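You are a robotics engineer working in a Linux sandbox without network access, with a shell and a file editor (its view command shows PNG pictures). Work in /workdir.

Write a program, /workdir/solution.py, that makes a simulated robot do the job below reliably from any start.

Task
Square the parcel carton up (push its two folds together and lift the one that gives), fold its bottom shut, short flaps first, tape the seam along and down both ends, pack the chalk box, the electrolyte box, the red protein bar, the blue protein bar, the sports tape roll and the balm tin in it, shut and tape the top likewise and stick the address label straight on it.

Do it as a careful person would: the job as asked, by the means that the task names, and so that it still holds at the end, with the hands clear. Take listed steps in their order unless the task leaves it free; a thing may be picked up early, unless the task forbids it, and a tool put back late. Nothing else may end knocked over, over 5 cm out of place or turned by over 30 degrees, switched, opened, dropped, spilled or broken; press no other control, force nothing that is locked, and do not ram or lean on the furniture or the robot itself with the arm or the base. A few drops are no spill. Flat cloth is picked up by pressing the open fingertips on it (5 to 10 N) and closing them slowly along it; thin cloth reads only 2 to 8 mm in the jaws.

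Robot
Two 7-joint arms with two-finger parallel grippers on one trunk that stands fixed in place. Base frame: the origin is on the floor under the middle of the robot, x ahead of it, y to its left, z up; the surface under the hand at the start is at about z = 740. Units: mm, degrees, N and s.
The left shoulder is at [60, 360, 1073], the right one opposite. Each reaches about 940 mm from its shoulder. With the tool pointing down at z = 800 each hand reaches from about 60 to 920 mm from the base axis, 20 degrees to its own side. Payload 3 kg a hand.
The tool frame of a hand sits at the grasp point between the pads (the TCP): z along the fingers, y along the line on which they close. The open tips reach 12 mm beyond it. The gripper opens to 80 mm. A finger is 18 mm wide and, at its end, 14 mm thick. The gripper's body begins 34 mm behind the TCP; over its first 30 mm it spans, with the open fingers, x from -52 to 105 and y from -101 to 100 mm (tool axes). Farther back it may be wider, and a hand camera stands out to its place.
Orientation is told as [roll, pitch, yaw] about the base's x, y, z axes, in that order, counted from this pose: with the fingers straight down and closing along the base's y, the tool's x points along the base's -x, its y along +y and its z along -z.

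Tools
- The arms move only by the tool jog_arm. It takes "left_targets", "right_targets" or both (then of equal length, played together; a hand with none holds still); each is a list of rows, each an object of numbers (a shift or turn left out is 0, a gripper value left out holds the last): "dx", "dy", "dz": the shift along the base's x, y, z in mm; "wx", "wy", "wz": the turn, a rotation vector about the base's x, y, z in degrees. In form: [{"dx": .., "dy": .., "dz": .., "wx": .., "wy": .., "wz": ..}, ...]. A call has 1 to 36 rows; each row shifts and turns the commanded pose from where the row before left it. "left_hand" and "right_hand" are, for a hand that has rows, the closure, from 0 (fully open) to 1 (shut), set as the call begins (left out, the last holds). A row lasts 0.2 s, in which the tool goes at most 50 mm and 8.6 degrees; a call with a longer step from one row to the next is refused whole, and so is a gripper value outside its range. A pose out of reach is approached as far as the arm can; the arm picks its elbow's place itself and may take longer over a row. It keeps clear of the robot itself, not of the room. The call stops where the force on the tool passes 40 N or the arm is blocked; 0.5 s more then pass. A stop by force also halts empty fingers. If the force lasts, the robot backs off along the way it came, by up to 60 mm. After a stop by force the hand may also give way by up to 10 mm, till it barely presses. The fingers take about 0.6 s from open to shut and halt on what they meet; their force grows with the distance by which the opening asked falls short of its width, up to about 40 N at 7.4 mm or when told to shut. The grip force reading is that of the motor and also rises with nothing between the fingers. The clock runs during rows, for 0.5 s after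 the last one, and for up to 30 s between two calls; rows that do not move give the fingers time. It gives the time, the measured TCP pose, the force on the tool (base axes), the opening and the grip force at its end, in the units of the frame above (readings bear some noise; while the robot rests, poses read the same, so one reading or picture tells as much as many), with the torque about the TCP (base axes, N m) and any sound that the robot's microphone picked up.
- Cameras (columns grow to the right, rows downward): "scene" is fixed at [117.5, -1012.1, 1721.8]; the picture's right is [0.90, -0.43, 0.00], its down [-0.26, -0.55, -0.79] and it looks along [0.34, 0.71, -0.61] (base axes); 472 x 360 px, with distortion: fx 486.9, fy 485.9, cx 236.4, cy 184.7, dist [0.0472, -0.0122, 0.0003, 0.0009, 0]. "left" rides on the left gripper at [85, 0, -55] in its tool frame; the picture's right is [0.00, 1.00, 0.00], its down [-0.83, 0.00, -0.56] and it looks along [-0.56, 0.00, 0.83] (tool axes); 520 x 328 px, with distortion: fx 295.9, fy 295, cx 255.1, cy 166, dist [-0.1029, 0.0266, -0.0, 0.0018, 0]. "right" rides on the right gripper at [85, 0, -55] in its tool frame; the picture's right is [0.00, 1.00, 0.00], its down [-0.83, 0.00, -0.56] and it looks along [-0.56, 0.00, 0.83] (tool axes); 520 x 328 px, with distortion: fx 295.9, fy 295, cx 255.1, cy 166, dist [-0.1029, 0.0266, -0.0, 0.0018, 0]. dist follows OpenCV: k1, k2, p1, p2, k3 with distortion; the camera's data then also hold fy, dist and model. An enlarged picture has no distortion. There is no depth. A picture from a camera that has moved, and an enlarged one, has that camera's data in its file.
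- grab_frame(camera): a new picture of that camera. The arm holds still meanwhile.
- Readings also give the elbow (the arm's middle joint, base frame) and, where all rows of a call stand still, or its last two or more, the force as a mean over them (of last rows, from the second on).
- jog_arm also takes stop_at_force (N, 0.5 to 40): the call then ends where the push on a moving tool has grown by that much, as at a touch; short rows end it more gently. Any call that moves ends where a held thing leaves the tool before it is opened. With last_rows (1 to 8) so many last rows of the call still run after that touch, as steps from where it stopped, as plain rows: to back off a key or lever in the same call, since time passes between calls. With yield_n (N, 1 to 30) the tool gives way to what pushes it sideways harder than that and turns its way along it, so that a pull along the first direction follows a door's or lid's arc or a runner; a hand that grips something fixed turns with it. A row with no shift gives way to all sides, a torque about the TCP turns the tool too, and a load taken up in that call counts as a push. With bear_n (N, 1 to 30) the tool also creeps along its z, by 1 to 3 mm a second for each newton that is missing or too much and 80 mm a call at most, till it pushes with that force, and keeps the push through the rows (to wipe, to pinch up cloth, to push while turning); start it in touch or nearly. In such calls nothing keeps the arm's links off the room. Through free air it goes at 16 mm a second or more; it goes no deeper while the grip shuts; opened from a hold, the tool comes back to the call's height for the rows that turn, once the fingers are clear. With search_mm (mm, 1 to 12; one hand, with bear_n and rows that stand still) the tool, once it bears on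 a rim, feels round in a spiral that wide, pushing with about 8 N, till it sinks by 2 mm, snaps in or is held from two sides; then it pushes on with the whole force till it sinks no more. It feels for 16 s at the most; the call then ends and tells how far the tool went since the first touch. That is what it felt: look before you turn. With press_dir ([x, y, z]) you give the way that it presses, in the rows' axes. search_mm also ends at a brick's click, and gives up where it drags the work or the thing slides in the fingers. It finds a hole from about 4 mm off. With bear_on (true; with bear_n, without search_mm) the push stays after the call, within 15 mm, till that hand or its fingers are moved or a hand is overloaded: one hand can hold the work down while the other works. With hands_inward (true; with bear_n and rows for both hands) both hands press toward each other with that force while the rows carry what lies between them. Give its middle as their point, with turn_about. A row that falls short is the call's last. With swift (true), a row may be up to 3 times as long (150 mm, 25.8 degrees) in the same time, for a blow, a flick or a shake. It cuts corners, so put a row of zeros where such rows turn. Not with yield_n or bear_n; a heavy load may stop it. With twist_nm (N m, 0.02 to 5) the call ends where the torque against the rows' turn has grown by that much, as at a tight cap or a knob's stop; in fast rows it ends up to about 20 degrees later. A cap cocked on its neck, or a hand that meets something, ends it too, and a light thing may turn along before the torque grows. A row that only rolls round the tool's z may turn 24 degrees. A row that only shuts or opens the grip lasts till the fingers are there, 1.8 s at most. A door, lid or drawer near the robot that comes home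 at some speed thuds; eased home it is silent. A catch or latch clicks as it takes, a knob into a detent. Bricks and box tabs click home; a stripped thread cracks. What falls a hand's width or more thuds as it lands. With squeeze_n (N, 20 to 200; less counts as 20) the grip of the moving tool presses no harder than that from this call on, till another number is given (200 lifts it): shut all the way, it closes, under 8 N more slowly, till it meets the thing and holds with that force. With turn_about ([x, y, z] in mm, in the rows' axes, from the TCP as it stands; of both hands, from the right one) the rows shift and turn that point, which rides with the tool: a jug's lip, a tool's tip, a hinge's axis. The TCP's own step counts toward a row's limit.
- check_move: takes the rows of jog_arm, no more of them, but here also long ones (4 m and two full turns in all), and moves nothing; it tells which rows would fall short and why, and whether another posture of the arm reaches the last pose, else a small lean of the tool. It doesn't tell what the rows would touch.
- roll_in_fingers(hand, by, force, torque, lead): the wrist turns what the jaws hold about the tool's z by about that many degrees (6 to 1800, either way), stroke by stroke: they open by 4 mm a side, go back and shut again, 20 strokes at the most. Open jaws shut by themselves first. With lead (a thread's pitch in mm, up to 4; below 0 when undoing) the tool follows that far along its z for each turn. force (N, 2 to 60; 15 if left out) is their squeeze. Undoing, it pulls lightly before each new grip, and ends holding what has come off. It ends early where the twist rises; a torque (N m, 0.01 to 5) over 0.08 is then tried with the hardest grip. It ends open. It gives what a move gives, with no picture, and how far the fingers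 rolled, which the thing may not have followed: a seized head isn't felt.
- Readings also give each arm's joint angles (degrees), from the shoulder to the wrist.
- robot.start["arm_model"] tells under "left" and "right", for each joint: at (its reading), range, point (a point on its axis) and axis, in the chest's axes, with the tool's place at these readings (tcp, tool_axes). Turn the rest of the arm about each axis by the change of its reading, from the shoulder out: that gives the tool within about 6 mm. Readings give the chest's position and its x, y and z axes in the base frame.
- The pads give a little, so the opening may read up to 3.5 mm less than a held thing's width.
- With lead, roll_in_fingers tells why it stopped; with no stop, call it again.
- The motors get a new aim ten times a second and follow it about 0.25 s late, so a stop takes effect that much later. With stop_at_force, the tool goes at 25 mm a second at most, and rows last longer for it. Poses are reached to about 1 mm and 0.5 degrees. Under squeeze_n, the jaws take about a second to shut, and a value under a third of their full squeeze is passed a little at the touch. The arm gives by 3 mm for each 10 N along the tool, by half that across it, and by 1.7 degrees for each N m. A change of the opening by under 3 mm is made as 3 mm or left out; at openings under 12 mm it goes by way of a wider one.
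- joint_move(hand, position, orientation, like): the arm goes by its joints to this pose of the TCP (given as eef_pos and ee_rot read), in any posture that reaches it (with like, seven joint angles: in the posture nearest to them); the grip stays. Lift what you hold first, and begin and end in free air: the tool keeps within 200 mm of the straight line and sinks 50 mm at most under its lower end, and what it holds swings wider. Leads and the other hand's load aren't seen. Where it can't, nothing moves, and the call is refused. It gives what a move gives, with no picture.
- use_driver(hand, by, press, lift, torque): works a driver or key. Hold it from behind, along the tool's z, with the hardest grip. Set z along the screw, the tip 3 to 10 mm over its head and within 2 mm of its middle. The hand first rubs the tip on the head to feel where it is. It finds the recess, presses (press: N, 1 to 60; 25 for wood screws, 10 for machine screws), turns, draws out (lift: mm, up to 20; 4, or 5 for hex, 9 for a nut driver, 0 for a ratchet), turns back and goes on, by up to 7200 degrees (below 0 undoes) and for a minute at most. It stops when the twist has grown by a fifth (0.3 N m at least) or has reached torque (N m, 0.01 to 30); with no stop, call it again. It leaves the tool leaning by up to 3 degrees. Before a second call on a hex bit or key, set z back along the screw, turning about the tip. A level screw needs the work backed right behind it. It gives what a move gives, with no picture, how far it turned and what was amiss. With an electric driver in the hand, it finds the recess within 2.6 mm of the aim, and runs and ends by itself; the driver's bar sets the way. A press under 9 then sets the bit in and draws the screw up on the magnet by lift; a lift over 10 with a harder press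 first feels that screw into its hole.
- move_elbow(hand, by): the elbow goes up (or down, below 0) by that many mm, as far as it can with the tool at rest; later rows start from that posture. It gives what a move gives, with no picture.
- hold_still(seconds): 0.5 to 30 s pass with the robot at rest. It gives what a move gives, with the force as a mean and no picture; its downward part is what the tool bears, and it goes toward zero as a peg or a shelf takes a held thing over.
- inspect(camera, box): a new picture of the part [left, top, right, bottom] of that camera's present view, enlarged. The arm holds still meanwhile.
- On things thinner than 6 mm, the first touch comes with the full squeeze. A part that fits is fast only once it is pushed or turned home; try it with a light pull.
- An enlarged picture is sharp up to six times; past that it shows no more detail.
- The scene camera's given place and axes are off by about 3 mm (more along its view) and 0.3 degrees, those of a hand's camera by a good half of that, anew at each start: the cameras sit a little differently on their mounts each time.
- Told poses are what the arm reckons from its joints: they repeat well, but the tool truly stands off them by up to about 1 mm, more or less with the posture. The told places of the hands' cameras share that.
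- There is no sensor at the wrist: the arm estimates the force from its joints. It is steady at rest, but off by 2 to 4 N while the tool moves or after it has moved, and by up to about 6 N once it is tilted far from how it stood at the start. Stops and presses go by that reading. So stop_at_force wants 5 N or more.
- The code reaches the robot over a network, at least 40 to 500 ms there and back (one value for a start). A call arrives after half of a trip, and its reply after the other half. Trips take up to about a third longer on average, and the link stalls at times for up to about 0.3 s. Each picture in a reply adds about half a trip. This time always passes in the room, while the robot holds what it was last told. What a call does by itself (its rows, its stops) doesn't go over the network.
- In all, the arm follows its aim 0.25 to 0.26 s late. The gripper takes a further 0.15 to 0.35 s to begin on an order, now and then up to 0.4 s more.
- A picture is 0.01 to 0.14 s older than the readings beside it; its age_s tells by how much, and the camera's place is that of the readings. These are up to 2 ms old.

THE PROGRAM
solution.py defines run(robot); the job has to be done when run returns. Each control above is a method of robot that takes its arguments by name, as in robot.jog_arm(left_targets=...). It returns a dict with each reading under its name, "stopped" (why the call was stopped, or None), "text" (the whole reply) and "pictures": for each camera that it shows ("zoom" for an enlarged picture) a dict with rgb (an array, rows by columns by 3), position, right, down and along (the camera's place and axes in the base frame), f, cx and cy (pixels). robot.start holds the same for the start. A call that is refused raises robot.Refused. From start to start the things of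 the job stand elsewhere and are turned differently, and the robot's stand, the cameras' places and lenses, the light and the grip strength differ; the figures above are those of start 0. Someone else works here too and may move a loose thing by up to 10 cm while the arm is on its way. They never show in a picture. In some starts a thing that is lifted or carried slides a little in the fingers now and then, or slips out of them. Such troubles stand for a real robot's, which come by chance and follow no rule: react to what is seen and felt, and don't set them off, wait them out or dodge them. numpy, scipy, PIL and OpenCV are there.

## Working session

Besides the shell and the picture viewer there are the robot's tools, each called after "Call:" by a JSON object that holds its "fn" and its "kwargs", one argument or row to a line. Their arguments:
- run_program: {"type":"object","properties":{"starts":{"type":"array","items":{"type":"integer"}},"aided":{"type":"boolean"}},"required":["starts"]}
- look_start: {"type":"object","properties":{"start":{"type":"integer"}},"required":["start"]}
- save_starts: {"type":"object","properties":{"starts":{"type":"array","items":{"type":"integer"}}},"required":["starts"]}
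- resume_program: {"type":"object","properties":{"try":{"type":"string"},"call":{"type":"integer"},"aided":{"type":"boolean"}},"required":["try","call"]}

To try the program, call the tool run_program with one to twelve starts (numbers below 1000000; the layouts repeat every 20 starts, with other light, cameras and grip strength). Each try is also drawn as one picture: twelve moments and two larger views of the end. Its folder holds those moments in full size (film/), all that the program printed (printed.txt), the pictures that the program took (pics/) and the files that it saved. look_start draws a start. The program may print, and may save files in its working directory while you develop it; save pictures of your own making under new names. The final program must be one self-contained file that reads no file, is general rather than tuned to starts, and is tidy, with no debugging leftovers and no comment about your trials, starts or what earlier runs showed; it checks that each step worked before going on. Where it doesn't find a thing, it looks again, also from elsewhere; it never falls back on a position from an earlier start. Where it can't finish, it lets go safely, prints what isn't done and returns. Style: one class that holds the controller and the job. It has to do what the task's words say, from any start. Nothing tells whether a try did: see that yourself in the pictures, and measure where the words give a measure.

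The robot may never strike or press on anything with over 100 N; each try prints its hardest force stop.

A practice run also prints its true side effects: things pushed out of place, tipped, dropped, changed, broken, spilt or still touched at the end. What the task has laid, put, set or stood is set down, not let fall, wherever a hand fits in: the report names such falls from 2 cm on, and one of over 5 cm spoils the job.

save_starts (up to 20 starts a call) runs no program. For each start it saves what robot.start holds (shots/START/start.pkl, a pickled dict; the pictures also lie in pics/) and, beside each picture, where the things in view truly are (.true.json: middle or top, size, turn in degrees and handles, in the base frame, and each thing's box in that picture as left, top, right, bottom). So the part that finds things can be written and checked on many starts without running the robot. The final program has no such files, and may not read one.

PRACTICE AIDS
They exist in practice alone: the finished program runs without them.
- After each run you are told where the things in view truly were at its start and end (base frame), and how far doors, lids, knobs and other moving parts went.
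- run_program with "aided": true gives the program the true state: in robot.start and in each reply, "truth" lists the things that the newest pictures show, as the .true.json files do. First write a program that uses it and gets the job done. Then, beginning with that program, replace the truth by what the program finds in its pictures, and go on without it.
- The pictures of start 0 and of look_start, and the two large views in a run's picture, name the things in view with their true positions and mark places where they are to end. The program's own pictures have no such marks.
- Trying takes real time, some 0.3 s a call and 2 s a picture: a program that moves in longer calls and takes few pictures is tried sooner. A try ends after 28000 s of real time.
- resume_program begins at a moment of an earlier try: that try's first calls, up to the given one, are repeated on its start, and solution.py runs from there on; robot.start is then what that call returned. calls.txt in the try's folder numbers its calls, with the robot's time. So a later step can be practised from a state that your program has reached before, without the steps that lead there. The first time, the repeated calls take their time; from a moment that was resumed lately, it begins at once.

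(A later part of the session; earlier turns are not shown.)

```bash
cd /workdir && cat old/src7/d_job.py
```

```text
class Packer:
    """Drives the robot through the job."""

    def __init__(self, robot):
        self.robot = robot
        self.last = robot.start
        chest = np.array(self.last["chest position"], float)
        self.arms = {h: Arm(self.last["arm_model"][h], chest) for h in HANDS}
        self.aim = {h: self.pose(h) for h in HANDS}
        self.load = {h: np.zeros((0, 4)) for h in HANDS}
        self.centre, self.height, self.back = vec(520, -20, TABLE), 275, 1e4

    # ---- moving ----

    def pose(self, hand):
        turn = Rotation.from_euler("xyz", self.last[hand + "_ee_rot"], degrees=True)
        return np.array(self.last[hand + "_eef_pos"], float), turn.as_matrix() @ DOWN

    def force(self, hand):
        return np.array(self.last[hand + "_wrist_force"], float)

    def opening(self, hand):
        return float(self.last[hand + "_opening"])

    def joints(self, hand):
        return np.radians(self.last[hand + "_joint angles"])

    def move(self, step=45, turn=8, jaws=None, may_stop=False, **options):
        """Takes the hands through lists of poses together; jaws gives openings in mm. Tells if it was stopped."""
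        ways = {h: options.pop(h) for h in HANDS if h in options}
        ways = {h: way if isinstance(way, list) else [way] for h, way in ways.items()}
        paths = {h: [self.aim[h]] for h in ways}
        for k in range(max(map(len, ways.values()))):
            goals = {h: way[min(k, len(way) - 1)] for h, way in ways.items()}
            n = max(between(paths[h][-1], goals[h], step, turn) for h in ways)
            for h in ways:
                paths[h] += blend(paths[h][-1], goals[h], n)
        for h, opening in (jaws or {}).items():
            options[h + "_hand"] = float(np.clip(1 - opening / 80, 0, 1))
        for k in range(0, len(next(iter(paths.values()))) - 1, 36):
            for h, path in paths.items():
                options[h + "_targets"] = [self.row(a, b) for a, b in zip(path[k:k + 36], path[k + 1:k + 37])]
            self.last = self.robot.jog_arm(**options)
            short = [line for line in self.last["text"].splitlines() if "out of reach" in line or "would meet" in line]
            why = self.last["stopped"] or "".join(short)
            if why:
                self.aim.update({h: self.pose(h) for h in ways})
                if may_stop:
                    return why
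                raise Trouble(why)
        self.aim.update({h: path[-1] for h, path in paths.items()})
        return None

    @staticmethod
    def row(a, b):
        turn = Rotation.from_matrix(b[1] @ a[1].T).as_rotvec(degrees=True)
        return dict(zip(("dx", "dy", "dz", "wx", "wy", "wz"), map(float, np.r_[b[0] - a[0], turn])))

    def nudge(self, hand, by, **options):
        return self.move(**{hand: shifted(self.aim[hand], by)}, **options)

    def set_jaws(self, hand, opening, **options):
        """Opens or shuts the jaws, waits for them and gives their opening."""
        self.move(**{hand: [self.aim[hand]] * 4}, jaws={hand: opening}, **options)
        return self.opening(hand)

    def wait(self, seconds):
        for part in np.diff(np.linspace(0, seconds, int(np.ceil(seconds / 30)) + 1)):
            self.last = self.robot.hold_still(seconds=float(part))

    def plan(self, hand, path, like=None):
        other = HANDS[hand == "left"]
        near = self.joints(hand) if like is None else np.radians(like)
        return self.arms[hand].plan(path, near, self.arms[other].outline(self.joints(other)[None])[0], like is not None)

    def clearance(self, hand, q):
        """How far the hand and its load keep, in each posture, from the things in the room and the other arm."""
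        arm, other = self.arms[hand], HANDS[hand == "left"]
        tcp, R = arm.forward(q)[:2]
        balls = np.vstack([HAND_BALLS, self.load[hand]])
        centres = tcp[:, None] + np.einsum("nij,kj->nki", R, balls[:, :3])
        x, y, z = np.moveaxis(centres, 2, 0)
        carton = np.maximum(np.hypot(x - self.centre[0], y - self.centre[1]) - 170, z - TABLE - self.height)
        limbs = np.vstack([self.arms[other].outline(self.joints(other)[None])[0], arm.outline(q[:1])[0, :4]])
        arms = np.linalg.norm(centres[:, :, None] - limbs, axis=3).min(2) - 65
        return (np.min([z - 820, carton, np.maximum(self.back - x, z - 1010), arms], axis=0) - balls[:, 3]).min(1)

    def detour(self, hand, start, goal):
        """Postures that lead from start to goal, with a bulge where the even way would graze something."""
        arm, rng = self.arms[hand], np.random.default_rng(0)
        wanted = min(30, *self.clearance(hand, np.array([start, goal]))) - 5

        def spare(bulges):
            vias = [np.clip(start + (goal - start) * k + bulges, arm.low + 0.1, arm.high - 0.1) for k in (0.2, 0.8)]
            stops = [start + 0 * bulges, *vias, goal + 0 * bulges]
            q = np.concatenate([np.linspace(a, b, n) for a, b, n in zip(stops, stops[1:], (5, 12, 5))])
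            return self.clearance(hand, q.reshape(-1, 7)).reshape(len(q), -1).min(0), np.stack(vias, 1)

        best = np.zeros((1, 7))
        if spare(best)[0][0] > wanted:
            return [goal]
        for spread in (0.3, 0.2, 0.1):
            bulges = np.vstack([best, best + rng.normal(0, spread, (80, 7))])
            room, vias = spare(bulges)
            k = np.argmax(np.minimum(room, wanted) - 15 * np.linalg.norm(bulges, axis=1))
            best = bulges[k:k + 1]
        if room[k] < wanted - 10: self.trace("swing%d" % room[k])
        return [*vias[k], goal]

    def swing(self, hand, path, like=None):
        """Goes through free air to the first pose of a path, in a posture that suits the whole path."""
        for posture in self.detour(hand, self.joints(hand), self.plan(hand, path, like)[1]):
            self.turn_joints(hand, posture)
        self.move(**{hand: path[0]})

    def turn_joints(self, hand, goal, halvings=3):
        """Moves the joints evenly to a posture; a way that the robot finds too curved is taken in parts."""
        tcp, R = self.arms[hand].forward(goal[None])[:2]
        try:
            self.last = self.robot.joint_move(
                hand=hand, position=tcp[0].tolist(), like=np.degrees(goal).tolist(),
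                orientation=Rotation.from_matrix(R[0] @ DOWN).as_euler("xyz", degrees=True).tolist())
        except self.robot.Refused as why:
            self.trace("refused " + str(why)[:70])
            if not halvings:
                raise Trouble(str(why))
            self.turn_joints(hand, (self.joints(hand) + goal) / 2, halvings - 1)
            return self.turn_joints(hand, goal, halvings - 1)
        self.aim[hand] = self.pose(hand)
        if self.last["stopped"]:
            raise Trouble(self.last["stopped"])

    def park(self, hand):
        side = 1 if hand == "left" else -1
        self.swing(hand, [(vec(430, 500 * side, 1130), DOWN)], like=[-20, -5, 0, 125, 0, 55, -20])

    # ---- erecting the carton ----

    def open_tube(self, fold, e, offset):
        """Pushes the folds together, lifts the right one and holds the tube open till the creases keep some set.

        fold is the middle of the left fold, e points to the right one, which is met offset mm from its middle.
        """
        n = np.cross(Z, e)

        def slide(angle):
            return 180 * (1 - cos(min(angle, 75)))

        def left(angle, press):
            tilt = np.interp(angle, [42, 60, 75, 88], [0, 12, 29, 39])
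            clear = np.interp(angle, [12, 30, 75, 88], [1.2, 4, 4, 14])
            under = max(0, clear + 18 * sin(tilt) - 5) * cos(angle) / sin(angle)
            along = slide(angle) + under - 12 * sin(tilt) - 9 * cos(tilt) + press
            return fold + e * along + n * offset / 3 + Z * (clear + 12 * cos(tilt) + 9 * sin(tilt)), lean(e, tilt)

        def right(angle, press, slid):
            edge = fold + e * (slid + 240 + 170 * cos(angle)) + n * offset + Z * (170 * sin(angle) + 1.5)
            return edge + e * (9 - press) + Z * 8, lean(-e, 0)

        beside = left(2, -7), right(2, -7, 0)
        inside = shifted(beside[0], e * 22 + Z * 13), shifted(beside[1], -e * 22 + Z * 17)
        self.move(left=shifted(inside[0], Z * 170), right=shifted(inside[1], Z * 170), jaws=dict(left=64, right=6))
        self.move(left=shifted(inside[0], Z * 20), right=shifted(inside[1], Z * 20))
        self.move(left=[inside[0], shifted(inside[0], -e * 22), beside[0]],
                  right=[inside[1], shifted(inside[1], e * 22), beside[1]], step=4)
        self.move(left=left(2, 13), right=right(2, 13, 0), step=3)
        angles = np.r_[3, 4, 5, 6, 8, 10, 12, np.linspace(15, 75, 20), 78, 81]
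        presses = np.interp(angles, [6, 12, 25, 45], [13, 6, 3, 1.5])
        self.move(left=[left(a, p) for a, p in zip(angles, presses)],
                  right=[right(a, p, slide(a)) for a, p in zip(angles, presses)])
        self.trace("open")
        self.wait(22)
        self.move(left=left(75, 0), right=right(75, 0, slide(75)))
        self.move(right=[right(a, (a - 75) / 2, slide(75)) for a in np.linspace(70, 40, 7)], step=12)
        self.nudge("left", -e * 25, step=6)
        self.move(left=(self.aim["left"][0] - e * 25 + Z * 260, lean(e, 0)), right=shifted(self.aim["right"], Z * 160))
        return fold + e * slide(75)

    def stand_up(self, middle, e, half, goal, seam):
        """Pinches the upper long flap of the lying carton and turns it up, so that the carton stands at goal.

        middle is the centre of the walls, e runs along them to the right, and half is how far the carton reaches
        beyond its middle, away from the robot.
        """
        n, rise = np.cross(Z, e), middle[2] - TABLE
        swivel = wrap(seam - heading(-e))
        grip = middle + e * 35 - n * 112 + Z * (rise - 1.75)

        def path(skew, side):
            tool = frame(rot(Z, skew) @ n, Z * side)
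            before = grip - tool[:, 2] * 65
            poses = [(before + Z * 150, tool), (before, tool), (grip, tool)]
            for k in np.linspace(0, 1, 13):
                turn = rot(Z, swivel * k * k) @ rot(-e, 90 * k)
                height = 70 + half * sin(90 * k) + rise * cos(90 * k)
                centre = (middle + (goal - middle) * k) * vec(1, 1, 0) + Z * (TABLE + height)
                poses.append((centre + turn @ (grip - middle), turn @ tool))
            return poses + [shifted(poses[-1], -Z * 62)]

        ways = [(h, path(skew, side)) for h, skew, side in
                (("left", 0, 1), ("left", -15, 1), ("left", 0, -1), ("right", 15, 1), ("right", 0, -1))]
        hand, way = max(ways, key=lambda w: self.plan(*w)[0])
        self.set_jaws(hand, 80)
        self.swing(hand, way)
        self.move(**{hand: way[1]})
        self.move(**{hand: way[2]}, step=20)
        self.set_jaws(hand, 0)
        self.trace(hand + " pinched")
        self.move(**{hand: way[3:]}, step=20, turn=5)
        self.trace("turned")
        self.nudge(hand, -Z * 8, step=3)
        self.set_jaws(hand, 40)
        self.nudge(hand, Z * 50, step=25)
        self.nudge(hand, Z * 50, may_stop=True)
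        self.trace("stands")

    def true_up(self, centre, s, slant, goal, seam):
        """Pinches both short flaps of the standing tube and shears it past square, so that it ends square at goal."""
        turn = wrap(seam - heading(s))

        def pinch(hand, angle, share):
            side = 1 if hand == "left" else -1
            along = rot(Z, turn * share) @ s
            outward = side * rot(Z, angle - 90) @ along
            middle = centre + (goal - centre) * share
            return middle + side * 120 * along + 1.5 * outward + Z * 252, frame(-Z, side * outward)

        for h in HANDS:
            self.set_jaws(h, 70)
            self.swing(h, [shifted(pinch(h, slant, 0), Z * 80), pinch(h, slant, 0), pinch(h, 133, 1)])
        self.move(**{h: pinch(h, slant, 0) for h in HANDS}, step=15)
        self.move(**{h: [self.aim[h]] * 4 for h in HANDS}, jaws=dict(left=0, right=0))
        self.trace("pinched")
        self.move(**{h: [pinch(h, a, k) for a, k in np.linspace((slant, 0), (133, 1), 24)] for h in HANDS}, step=10)
        self.trace("th134")
        self.wait(27)
        self.move(**{h: [pinch(h, a, 1) for a in np.linspace(133, 87, 12)] for h in HANDS}, step=10)
        self.trace("th87")
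        self.move(**{h: [self.aim[h]] * 4 for h in HANDS}, jaws=dict(left=40, right=40))
        self.move(**{h: shifted(self.aim[h], Z * 80) for h in HANDS})
        self.trace("square")

    # ---- folding ----

    @staticmethod
    def on_flap(hinge, inward, angle, radius, tool, gap=0):
        """The pose in which the fingertips touch a flap, folded by this angle, at a radius from its hinge."""
        outer = Z * sin(angle) - inward * cos(angle)
        spot = hinge + radius * (Z * cos(angle) + inward * sin(angle)) + (2 + gap) * outer
        return touching(spot, outer, tool)

    def fold_short(self, centre, s, top, seconds):
        """Bends both short flaps in at once, well past level, and holds them there till they keep their set."""
        far = np.cross(s, Z)
        inward = dict(left=-s, right=s)

        def pose(hand, angle, gap=0):
            z = inward[hand] * sin(42) - Z * cos(42)
            hinge = centre - inward[hand] * 121.5 + far * 22 + Z * (top - 6)
            radius = np.interp(angle, [0, 70, 135], [70, 58, 42])
            return self.on_flap(hinge, inward[hand], angle, radius, frame(z, np.cross(z, -far)), gap)

        angles = np.linspace(0, 125, 22)
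        for h in HANDS:
            self.set_jaws(h, 0)
            self.swing(h, [shifted(pose(h, 0, 70), Z * 100)] + [pose(h, a) for a in angles[::7]])
        self.move(**{h: [pose(h, 0, 70), pose(h, 0, 20)] for h in HANDS})
        self.move(**{h: [pose(h, a) for a in angles] for h in HANDS}, step=15)
        self.trace("short")
        self.wait(seconds)
        self.move(**{h: shifted(self.aim[h], Z * 170 - inward[h] * 80) for h in HANDS}, step=25)
        self.trace("shortoff")

    @staticmethod
    def astride(centre, s, top, height):
        """The left hand's pose over both long flaps, near the left end of the seam."""
        return centre + s * 85 + Z * (top + 14.7 + height), lean(-s, 25)

    def fold_long(self, centre, s, top):
        """Holds the short flaps down, creases each long flap by its end and leaves the left hand holding all shut."""
        far = np.cross(s, Z)

        def hold(height):
            return centre + Z * (top + 7.5 + height), lean(-far, 24, False)

        def pinch(side, angle, out=0):
            turn = rot(s, -angle * side)
            return centre + far * 87 * side + Z * (top - 2) - s * (98 + out) + turn @ Z * 68, turn @ lean(s, 70, False)

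        def crease(side, start, end):
            self.move(right=[pinch(side, angle) for angle in np.linspace(start, end, 8)[1:]], step=15)

        def take(side):
            self.move(right=pinch(side, 0, 50), jaws=dict(right=44))
            self.move(right=pinch(side, 0), step=20)
            if not 1 < self.set_jaws("right", 0) < 8:
                raise Trouble("the long flap is not in the fingers")

        def let_go(side, angle):
            self.set_jaws("right", 30)
            self.move(right=pinch(side, angle, 55), step=15)

        self.set_jaws("left", 80)
        self.swing("left", [hold(130), hold(0), self.astride(centre, s, top, 130), self.astride(centre, s, top, 0)])
        self.swing("right", [shifted(pinch(-1, 0, 90), Z * 40), pinch(-1, 0), pinch(-1, 68), pinch(1, 0), pinch(1, 68)])
        take(-1)
        self.move(left=hold(45))
        self.move(left=hold(0), step=8)
        self.trace("hold")
        crease(-1, 0, 40)
        self.trace("f40")
        self.move(left=[shifted(hold(60), s * 10 + far * 15), shifted(hold(130), s * 60 + far * 20),
                        self.astride(centre, s, top, 130)])
        crease(-1, 40, 68)
        self.wait(15)
        crease(-1, 68, 40)
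        let_go(-1, 40)
        self.trace("f1")
        take(1)
        crease(1, 0, 68)
        self.wait(5)
        crease(1, 68, 45)
        self.move(left=self.astride(centre, s, top, 75))
        self.move(left=self.astride(centre, s, top, 44), step=8)
        self.trace("f2")
        let_go(1, 45)
        self.move(left=self.astride(centre, s, top, 0), step=6, jaws=dict(left=66))
        self.move(left=self.astride(centre, s, top, -7), step=3)
        self.nudge("right", Z * 100 - s * 60)
        self.trace("shut")

    # ---- taping ----

    def take_gun(self, centre, yaw):
        """Lifts the tape gun by its handle, which comes to rest against the back of the hand."""
        axes = rot(Z, yaw)
        grip = centre + axes @ GUN_GRIP, axes @ GUN_TOOL
        self.set_jaws("right", 56)
        self.swing("right", [shifted(grip, Z * 120), grip, shifted(grip, Z * 150)])
        self.move(right=shifted(grip, Z * 35))
        self.move(right=grip, step=10)
        self.set_jaws("right", 0)
        self.trace("gripped", "right")
        self.nudge("right", Z * 30, step=5)
        self.nudge("right", Z * 120, step=20)
        self.load["right"] = np.c_[(GUN_BALLS[:, :3] - GUN_GRIP) @ GUN_TOOL, GUN_BALLS[:, 3]]
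        self.trace("lifted", "right")
        return grip, np.degrees(self.joints("right"))

    def tape(self, centre, s, top):
        """Rolls the gun up the right end, along the seam and down the left end, and cuts the tape there."""
        far = np.cross(s, Z)
        axes, roller = GUN_TOOL.T, GUN_TOOL.T @ (GUN_ROLLER - GUN_GRIP)

        def gun(along, height, slant):
            u, v = s * sin(slant) - Z * cos(slant), -s * cos(slant) - Z * sin(slant)
            tool = np.column_stack([u, v, np.cross(u, v)]) @ axes.T
            return centre + s * along + Z * (top + height) - tool @ roller, tool

        def brace(height):
            return centre + far * 76 + s * 60 + Z * (top + 15 + height), lean(-far, 36)

        def roll(step, *stations):
            """Moves the roller on straight lines through (along, height, slant) stations."""
            poses = []
            for station in stations:
                n = int(np.ceil(max(abs(vec(*station) - at) / (step, step, 3)))) or 1
                poses += [gun(*p) for p in np.linspace(at, station, n + 1)[1:]]
                at[:] = station
            self.move(right=poses)

        wall = 123.3 + 12
        at = vec(-wall - 40, 60, 12)
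        self.swing("right", [gun(*at), gun(-wall, -48, 12), gun(-wall, 12, 12), gun(0, 12, 0), gun(wall, 12, -48),
                             gun(wall, -48, -50), gun(wall + 10, -48, -30)], TAPE_POSTURE)
        roll(30, (-wall - 40, -48, 12), (-wall - 10, -48, 12))
        roll(3, (-wall + 6, -48, 12))
        self.trace("wall")
        roll(6, (-wall + 6, -12, 12))
        self.trace("up")
        roll(4, (-wall + 5, 0, 12), (-wall + 6, 9, 12), (-wall + 12, 12, 12), (-wall + 22, 10, 12))
        roll(12, (-20, 10, 5))
        self.trace("top")
        self.move(left=shifted(self.astride(centre, s, top, 70), s * 40))
        self.swing("left", [shifted(brace(70), s * 30), brace(0)], BRACE_POSTURE)
        self.move(left=brace(15))
        self.move(left=brace(-8), step=4)
        self.trace("brace")
        roll(10, (wall - 14, 10, -46))
        self.trace("end")
        roll(4, (wall - 7, 9, -48), (wall - 2, 4, -50), (wall - 4, -5, -50), (wall - 6, -15, -50))
        self.trace("corner")
        roll(6, (wall - 6, -48, -50))
        self.trace("down")
        roll(4, (wall - 5, -48, -40), (wall - 3, -48, -34))
        self.trace("cut")
        roll(10, (wall + 30, -48, -34))
        roll(20, (wall + 30, 90, -25))
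        self.trace("off")
        self.move(left=shifted(brace(70), s * 30))
        self.park("left")

    def return_gun(self, grip, posture):
        """Sets the gun down where it was taken."""
        self.swing("right", [shifted(grip, Z * 140), grip], posture)
        self.move(right=shifted(grip, Z * 25), step=25)
        self.move(right=shifted(grip, -Z * 2), step=3, stop_at_force=12, may_stop=True)
        self.trace("laid", "right")
        self.set_jaws("right", 56)
        self.load["right"] = np.zeros((0, 4))
        self.nudge("right", Z * 30, step=10)
        self.nudge("right", Z * 100)
        self.trace("left", "right")

    # ---- turning over ----

    def tip_over(self, centre, s, goal, seam):
        """Clamps the carton by its end walls and lays it on its side, with the open end toward the robot."""
        far, swivel = np.cross(s, Z), wrap(seam - heading(s))

        def clamp(hand, share, gap, lift=0):
            """The right hand's open fingers turn the carton; a corner of the left hand's shut ones is the pivot."""
            along, turn = rot(Z, swivel * share) @ s, rot(Z, swivel * share) @ rot(s, 90 * share)
            middle = centre + (goal - centre) * share + Z * (136.5 * cos(90 * share) + 88.5 * sin(90 * share) + lift)
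            axle = middle + turn @ (Z * 5 - far * 42)
            if hand == "left":
                return touching(axle + along * (123.3 + gap), along, rot(s, 42) @ lean(rot(Z, -7) @ -s, 48, False))
            return axle - along * (123.3 + 13.3 + gap), turn @ rot(s, -42) @ lean(s, 81, False)

        ways = {h: [clamp(h, k, -6, 12) for k in np.linspace(0, 1, 16)] for h in HANDS}
        for h, opening in zip(HANDS, (0, 50)):
            self.set_jaws(h, opening)
            self.swing(h, [clamp(h, 0, 50, 90)] + ways[h][::5])
        self.move(**{h: [clamp(h, 0, 50), clamp(h, 0, 15)] for h in HANDS}, step=25)
        self.move(**{h: clamp(h, 0, -6) for h in HANDS}, step=3)
        self.trace("clamped")
        self.move(**ways, step=15, turn=5)
        self.trace("tipped")
        self.move(**{h: clamp(h, 1, -6) for h in HANDS}, step=3)
        self.trace("down")
        self.move(**{h: clamp(h, 1, 15) for h in HANDS}, step=4)
        self.move(**{h: clamp(h, 1, 60, 120) for h in HANDS}, step=25)
        self.trace("lies")


    # ---- packing ----

    def pack(self, name, place, yaw, centre, s):
        """Takes an item by its narrow sides and sets it down on its pile in the carton."""
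        length, width, height, side, floor, offset = ITEMS[name]
        far, hold = np.cross(s, Z), max(height - 4, 17)
        tool = lean(far * side, 12)
        inside = centre + far * side * 38 + Z * (floor + hold + 4), tool
        above = inside[0] + Z * (TABLE + 235 - inside[0][2]), tool

        def grasp(toward):
            return place * vec(1, 1, 0) - toward * offset + Z * (TABLE + hold), lean(toward, 12)

        grasps = [grasp(level(yaw + turn)) for turn in ((0, 180) if length > width else range(0, 360, 45))]
        grip = max(grasps, key=lambda g: self.plan("left", [shifted(g, Z * 120), g])[0])
        self.set_jaws("left", min(80, width + 28))
        self.swing("left", [shifted(grip, Z * 120), grip])
        self.move(left=shifted(grip, Z * 35))
        self.move(left=grip, step=10)
        self.move(left=[grip] * 7, jaws=dict(left=0), squeeze_n=20)
        self.trace("held", "left")
        self.nudge("left", Z * 120, step=20)
        self.load["left"] = np.array([[0, 0, 5, length / 2]])
        self.swing("left", [above, inside])
        self.load["left"] = np.zeros((0, 4))
        self.trace("above", "left")
        why = self.move(left=inside, step=8, stop_at_force=10, may_stop=True)
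        self.trace("in %s" % why, "left")
        self.set_jaws("left", min(80, width + 16))
        self.move(left=above, step=15)
        self.trace("out", "left")
```

```bash
cd /workdir && cat dev/e_label.py; sed -n 1,60p old/src7/c_see.py; cat runs/077_start30/printed.txt | head -40; ls runs/077_start30; cat runs/073_start24/calls.txt | tail -5
```

```text
def run(robot):
    b=Packer(robot); c=vec(513,-13,740); s=level(116.8); b.centre=c; b.height=105; far=np.cross(s,Z)
    def lab():
        t=b.T.get('address label')
        if t: d=vec(*t['centre'])-c; log('     ',round(d@s,1),round(d@far,1),t['centre'][2],t['yaw'],t['tilt'],t['foot_top_z'])
    try:
        mid=c-far*44+Z*105; end=mid+s*57
        def hold(h,pitch=40):
            return end-s*np.interp(h,[34,50,70,85,200],[103,98,86,73.5,73.5])+Z*h,frame(s*cos(pitch)-Z*sin(pitch),Z)
        def wipe(a,h): return mid+s*a+Z*(14.9+h),lean(-s,30)
        b.load['right']=np.array([[0,-10,80,45.]])
        b.swing('right',[hold(130),hold(85),hold(34)]); log(np.degrees(b.joints('right')).round())
        b.set_jaws('left',30); b.swing('left',[wipe(130,90),wipe(45,0),wipe(-50,0)])
        b.trace('over','left'); lab()
        for h in (85,70,50,34):
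            b.move(right=hold(h),step=6); b.trace('h%d'%h,'left'); lab()
        b.move(left=wipe(52,15)); b.move(left=wipe(52,-2.5),step=3); b.trace('press','left'); lab()
        b.move(left=wipe(25,-2.5),step=5); b.trace('wipe','left'); lab()
        b.set_jaws('right',16); b.trace('open','right'); lab()
        for k in range(4):
            b.nudge('right',-s*8+Z*2,step=3); b.trace('back','right'); lab()
    except Trouble as t: log('TROUBLE',t); b.trace('x')

# ---- seeing ----

TINTS = {   # log(red / green), log(blue / green) after the white balance
    "table": [(-0.22, 0.115), (-0.29, 0.14)],
    "grey": [(0, 0)],
    "card": [(0.19, -0.275), (0.25, -0.4)],
    "red": [(0.3, 0), (0.6, 0), (1, -0.05)],
    "green": [(-0.25, -0.2), (-0.5, -0.35), (-0.8, -0.6)],
    "blue": [(-0.25, 0.3), (-0.45, 0.48), (-0.75, 0.58)],
    "purple": [(0.2, 0.3), (0.28, 0.6)],
    "yellow": [(0.12, -0.6), (0.17, -0.9), (0.2, -1.4)],
    "orange": [(0.35, -0.6), (0.42, -0.85)],
    "white": [], "black": [], "hidden": []}
COLOURS = list(TINTS)


def tints(rgb):
    logs = np.log(cv2.GaussianBlur(rgb.astype(np.float32), (0, 0), 0.9) + 4)
    return logs[..., ::2] - logs[..., 1:2], logs[..., 1]


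def balance(picture):
    """A camera's colour cast and the table's brightness, from a picture that shows much of the table."""
    tint, light = tints(picture["rgb"])
    table = (tint[..., 0] < -0.1) & (tint[..., 1] > -0.05)
    return np.median(tint[table], axis=0) - TINTS["table"][0], np.median(light[table])


def sort_colours(picture, cast, brightness, hand, opening):
    """A view: a hand's picture, freed of distortion, with each pixel sorted under one of the colours."""
    K = np.array([[picture["f"], 0, picture["cx"]], [0, picture["fy"], picture["cy"]], [0, 0, 1]])
    tint, light = tints(cv2.undistort(picture["rgb"], K, np.array(picture["dist"])))
    kinds, samples = zip(*[(k, t) for k, name in enumerate(COLOURS) for t in TINTS[name]])
    colour = np.array(kinds)[((tint[:, :, None] - cast - samples) ** 2).sum(3).argmin(2)]
    grey = colour == COLOURS.index("grey")
    colour[grey & (light > brightness + 0.3)] = COLOURS.index("white")
    colour[(grey & (light < brightness - 0.6)) | (light < brightness - 1.3)] = COLOURS.index("black")
    view = View(colour.astype(np.uint8), light - brightness, np.array(picture["position"]),
                K @ [picture["right"], picture["down"], picture["along"]])
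    for side in (1, -1):
        for part in FINGER:
            outline = project(view, hand[0] + ((part + Y * opening / 2) * (1, side, 1)) @ hand[1].T)
            cv2.fillConvexPoly(view.colour, cv2.convexHull(outline.astype(np.int32)), COLOURS.index("hidden"))
    return view


def project(view, points):
    p = (points - view.eye) @ view.lens.T
    return p[..., :2] / np.maximum(p[..., 2:], 5)


def ground(view, pixels, z):
    """Where the rays of these pixels meet the level z."""
    rays = np.c_[pixels, np.ones(len(pixels))] @ np.linalg.inv(view.lens).T
    return view.eye + rays * (z - view.eye[2]) / np.minimum(rays[:, 2:], -0.05)


def shows(view, *colours):
    return np.isin(view.colour, [COLOURS.index(c) for c in colours])
back.json
back.png
calls.txt
film
film.png
flat.json
flat.png
items.json
items.png
pics
printed.txt
scene.json
scene.png
solution.py
tools.json
tools.png
truth.json
416 926.2 s grab_frame
417 928.5 s jog_arm
418 929.9 s jog_arm
419 931.8 s jog_arm
420 932.1 s grab_frame
```

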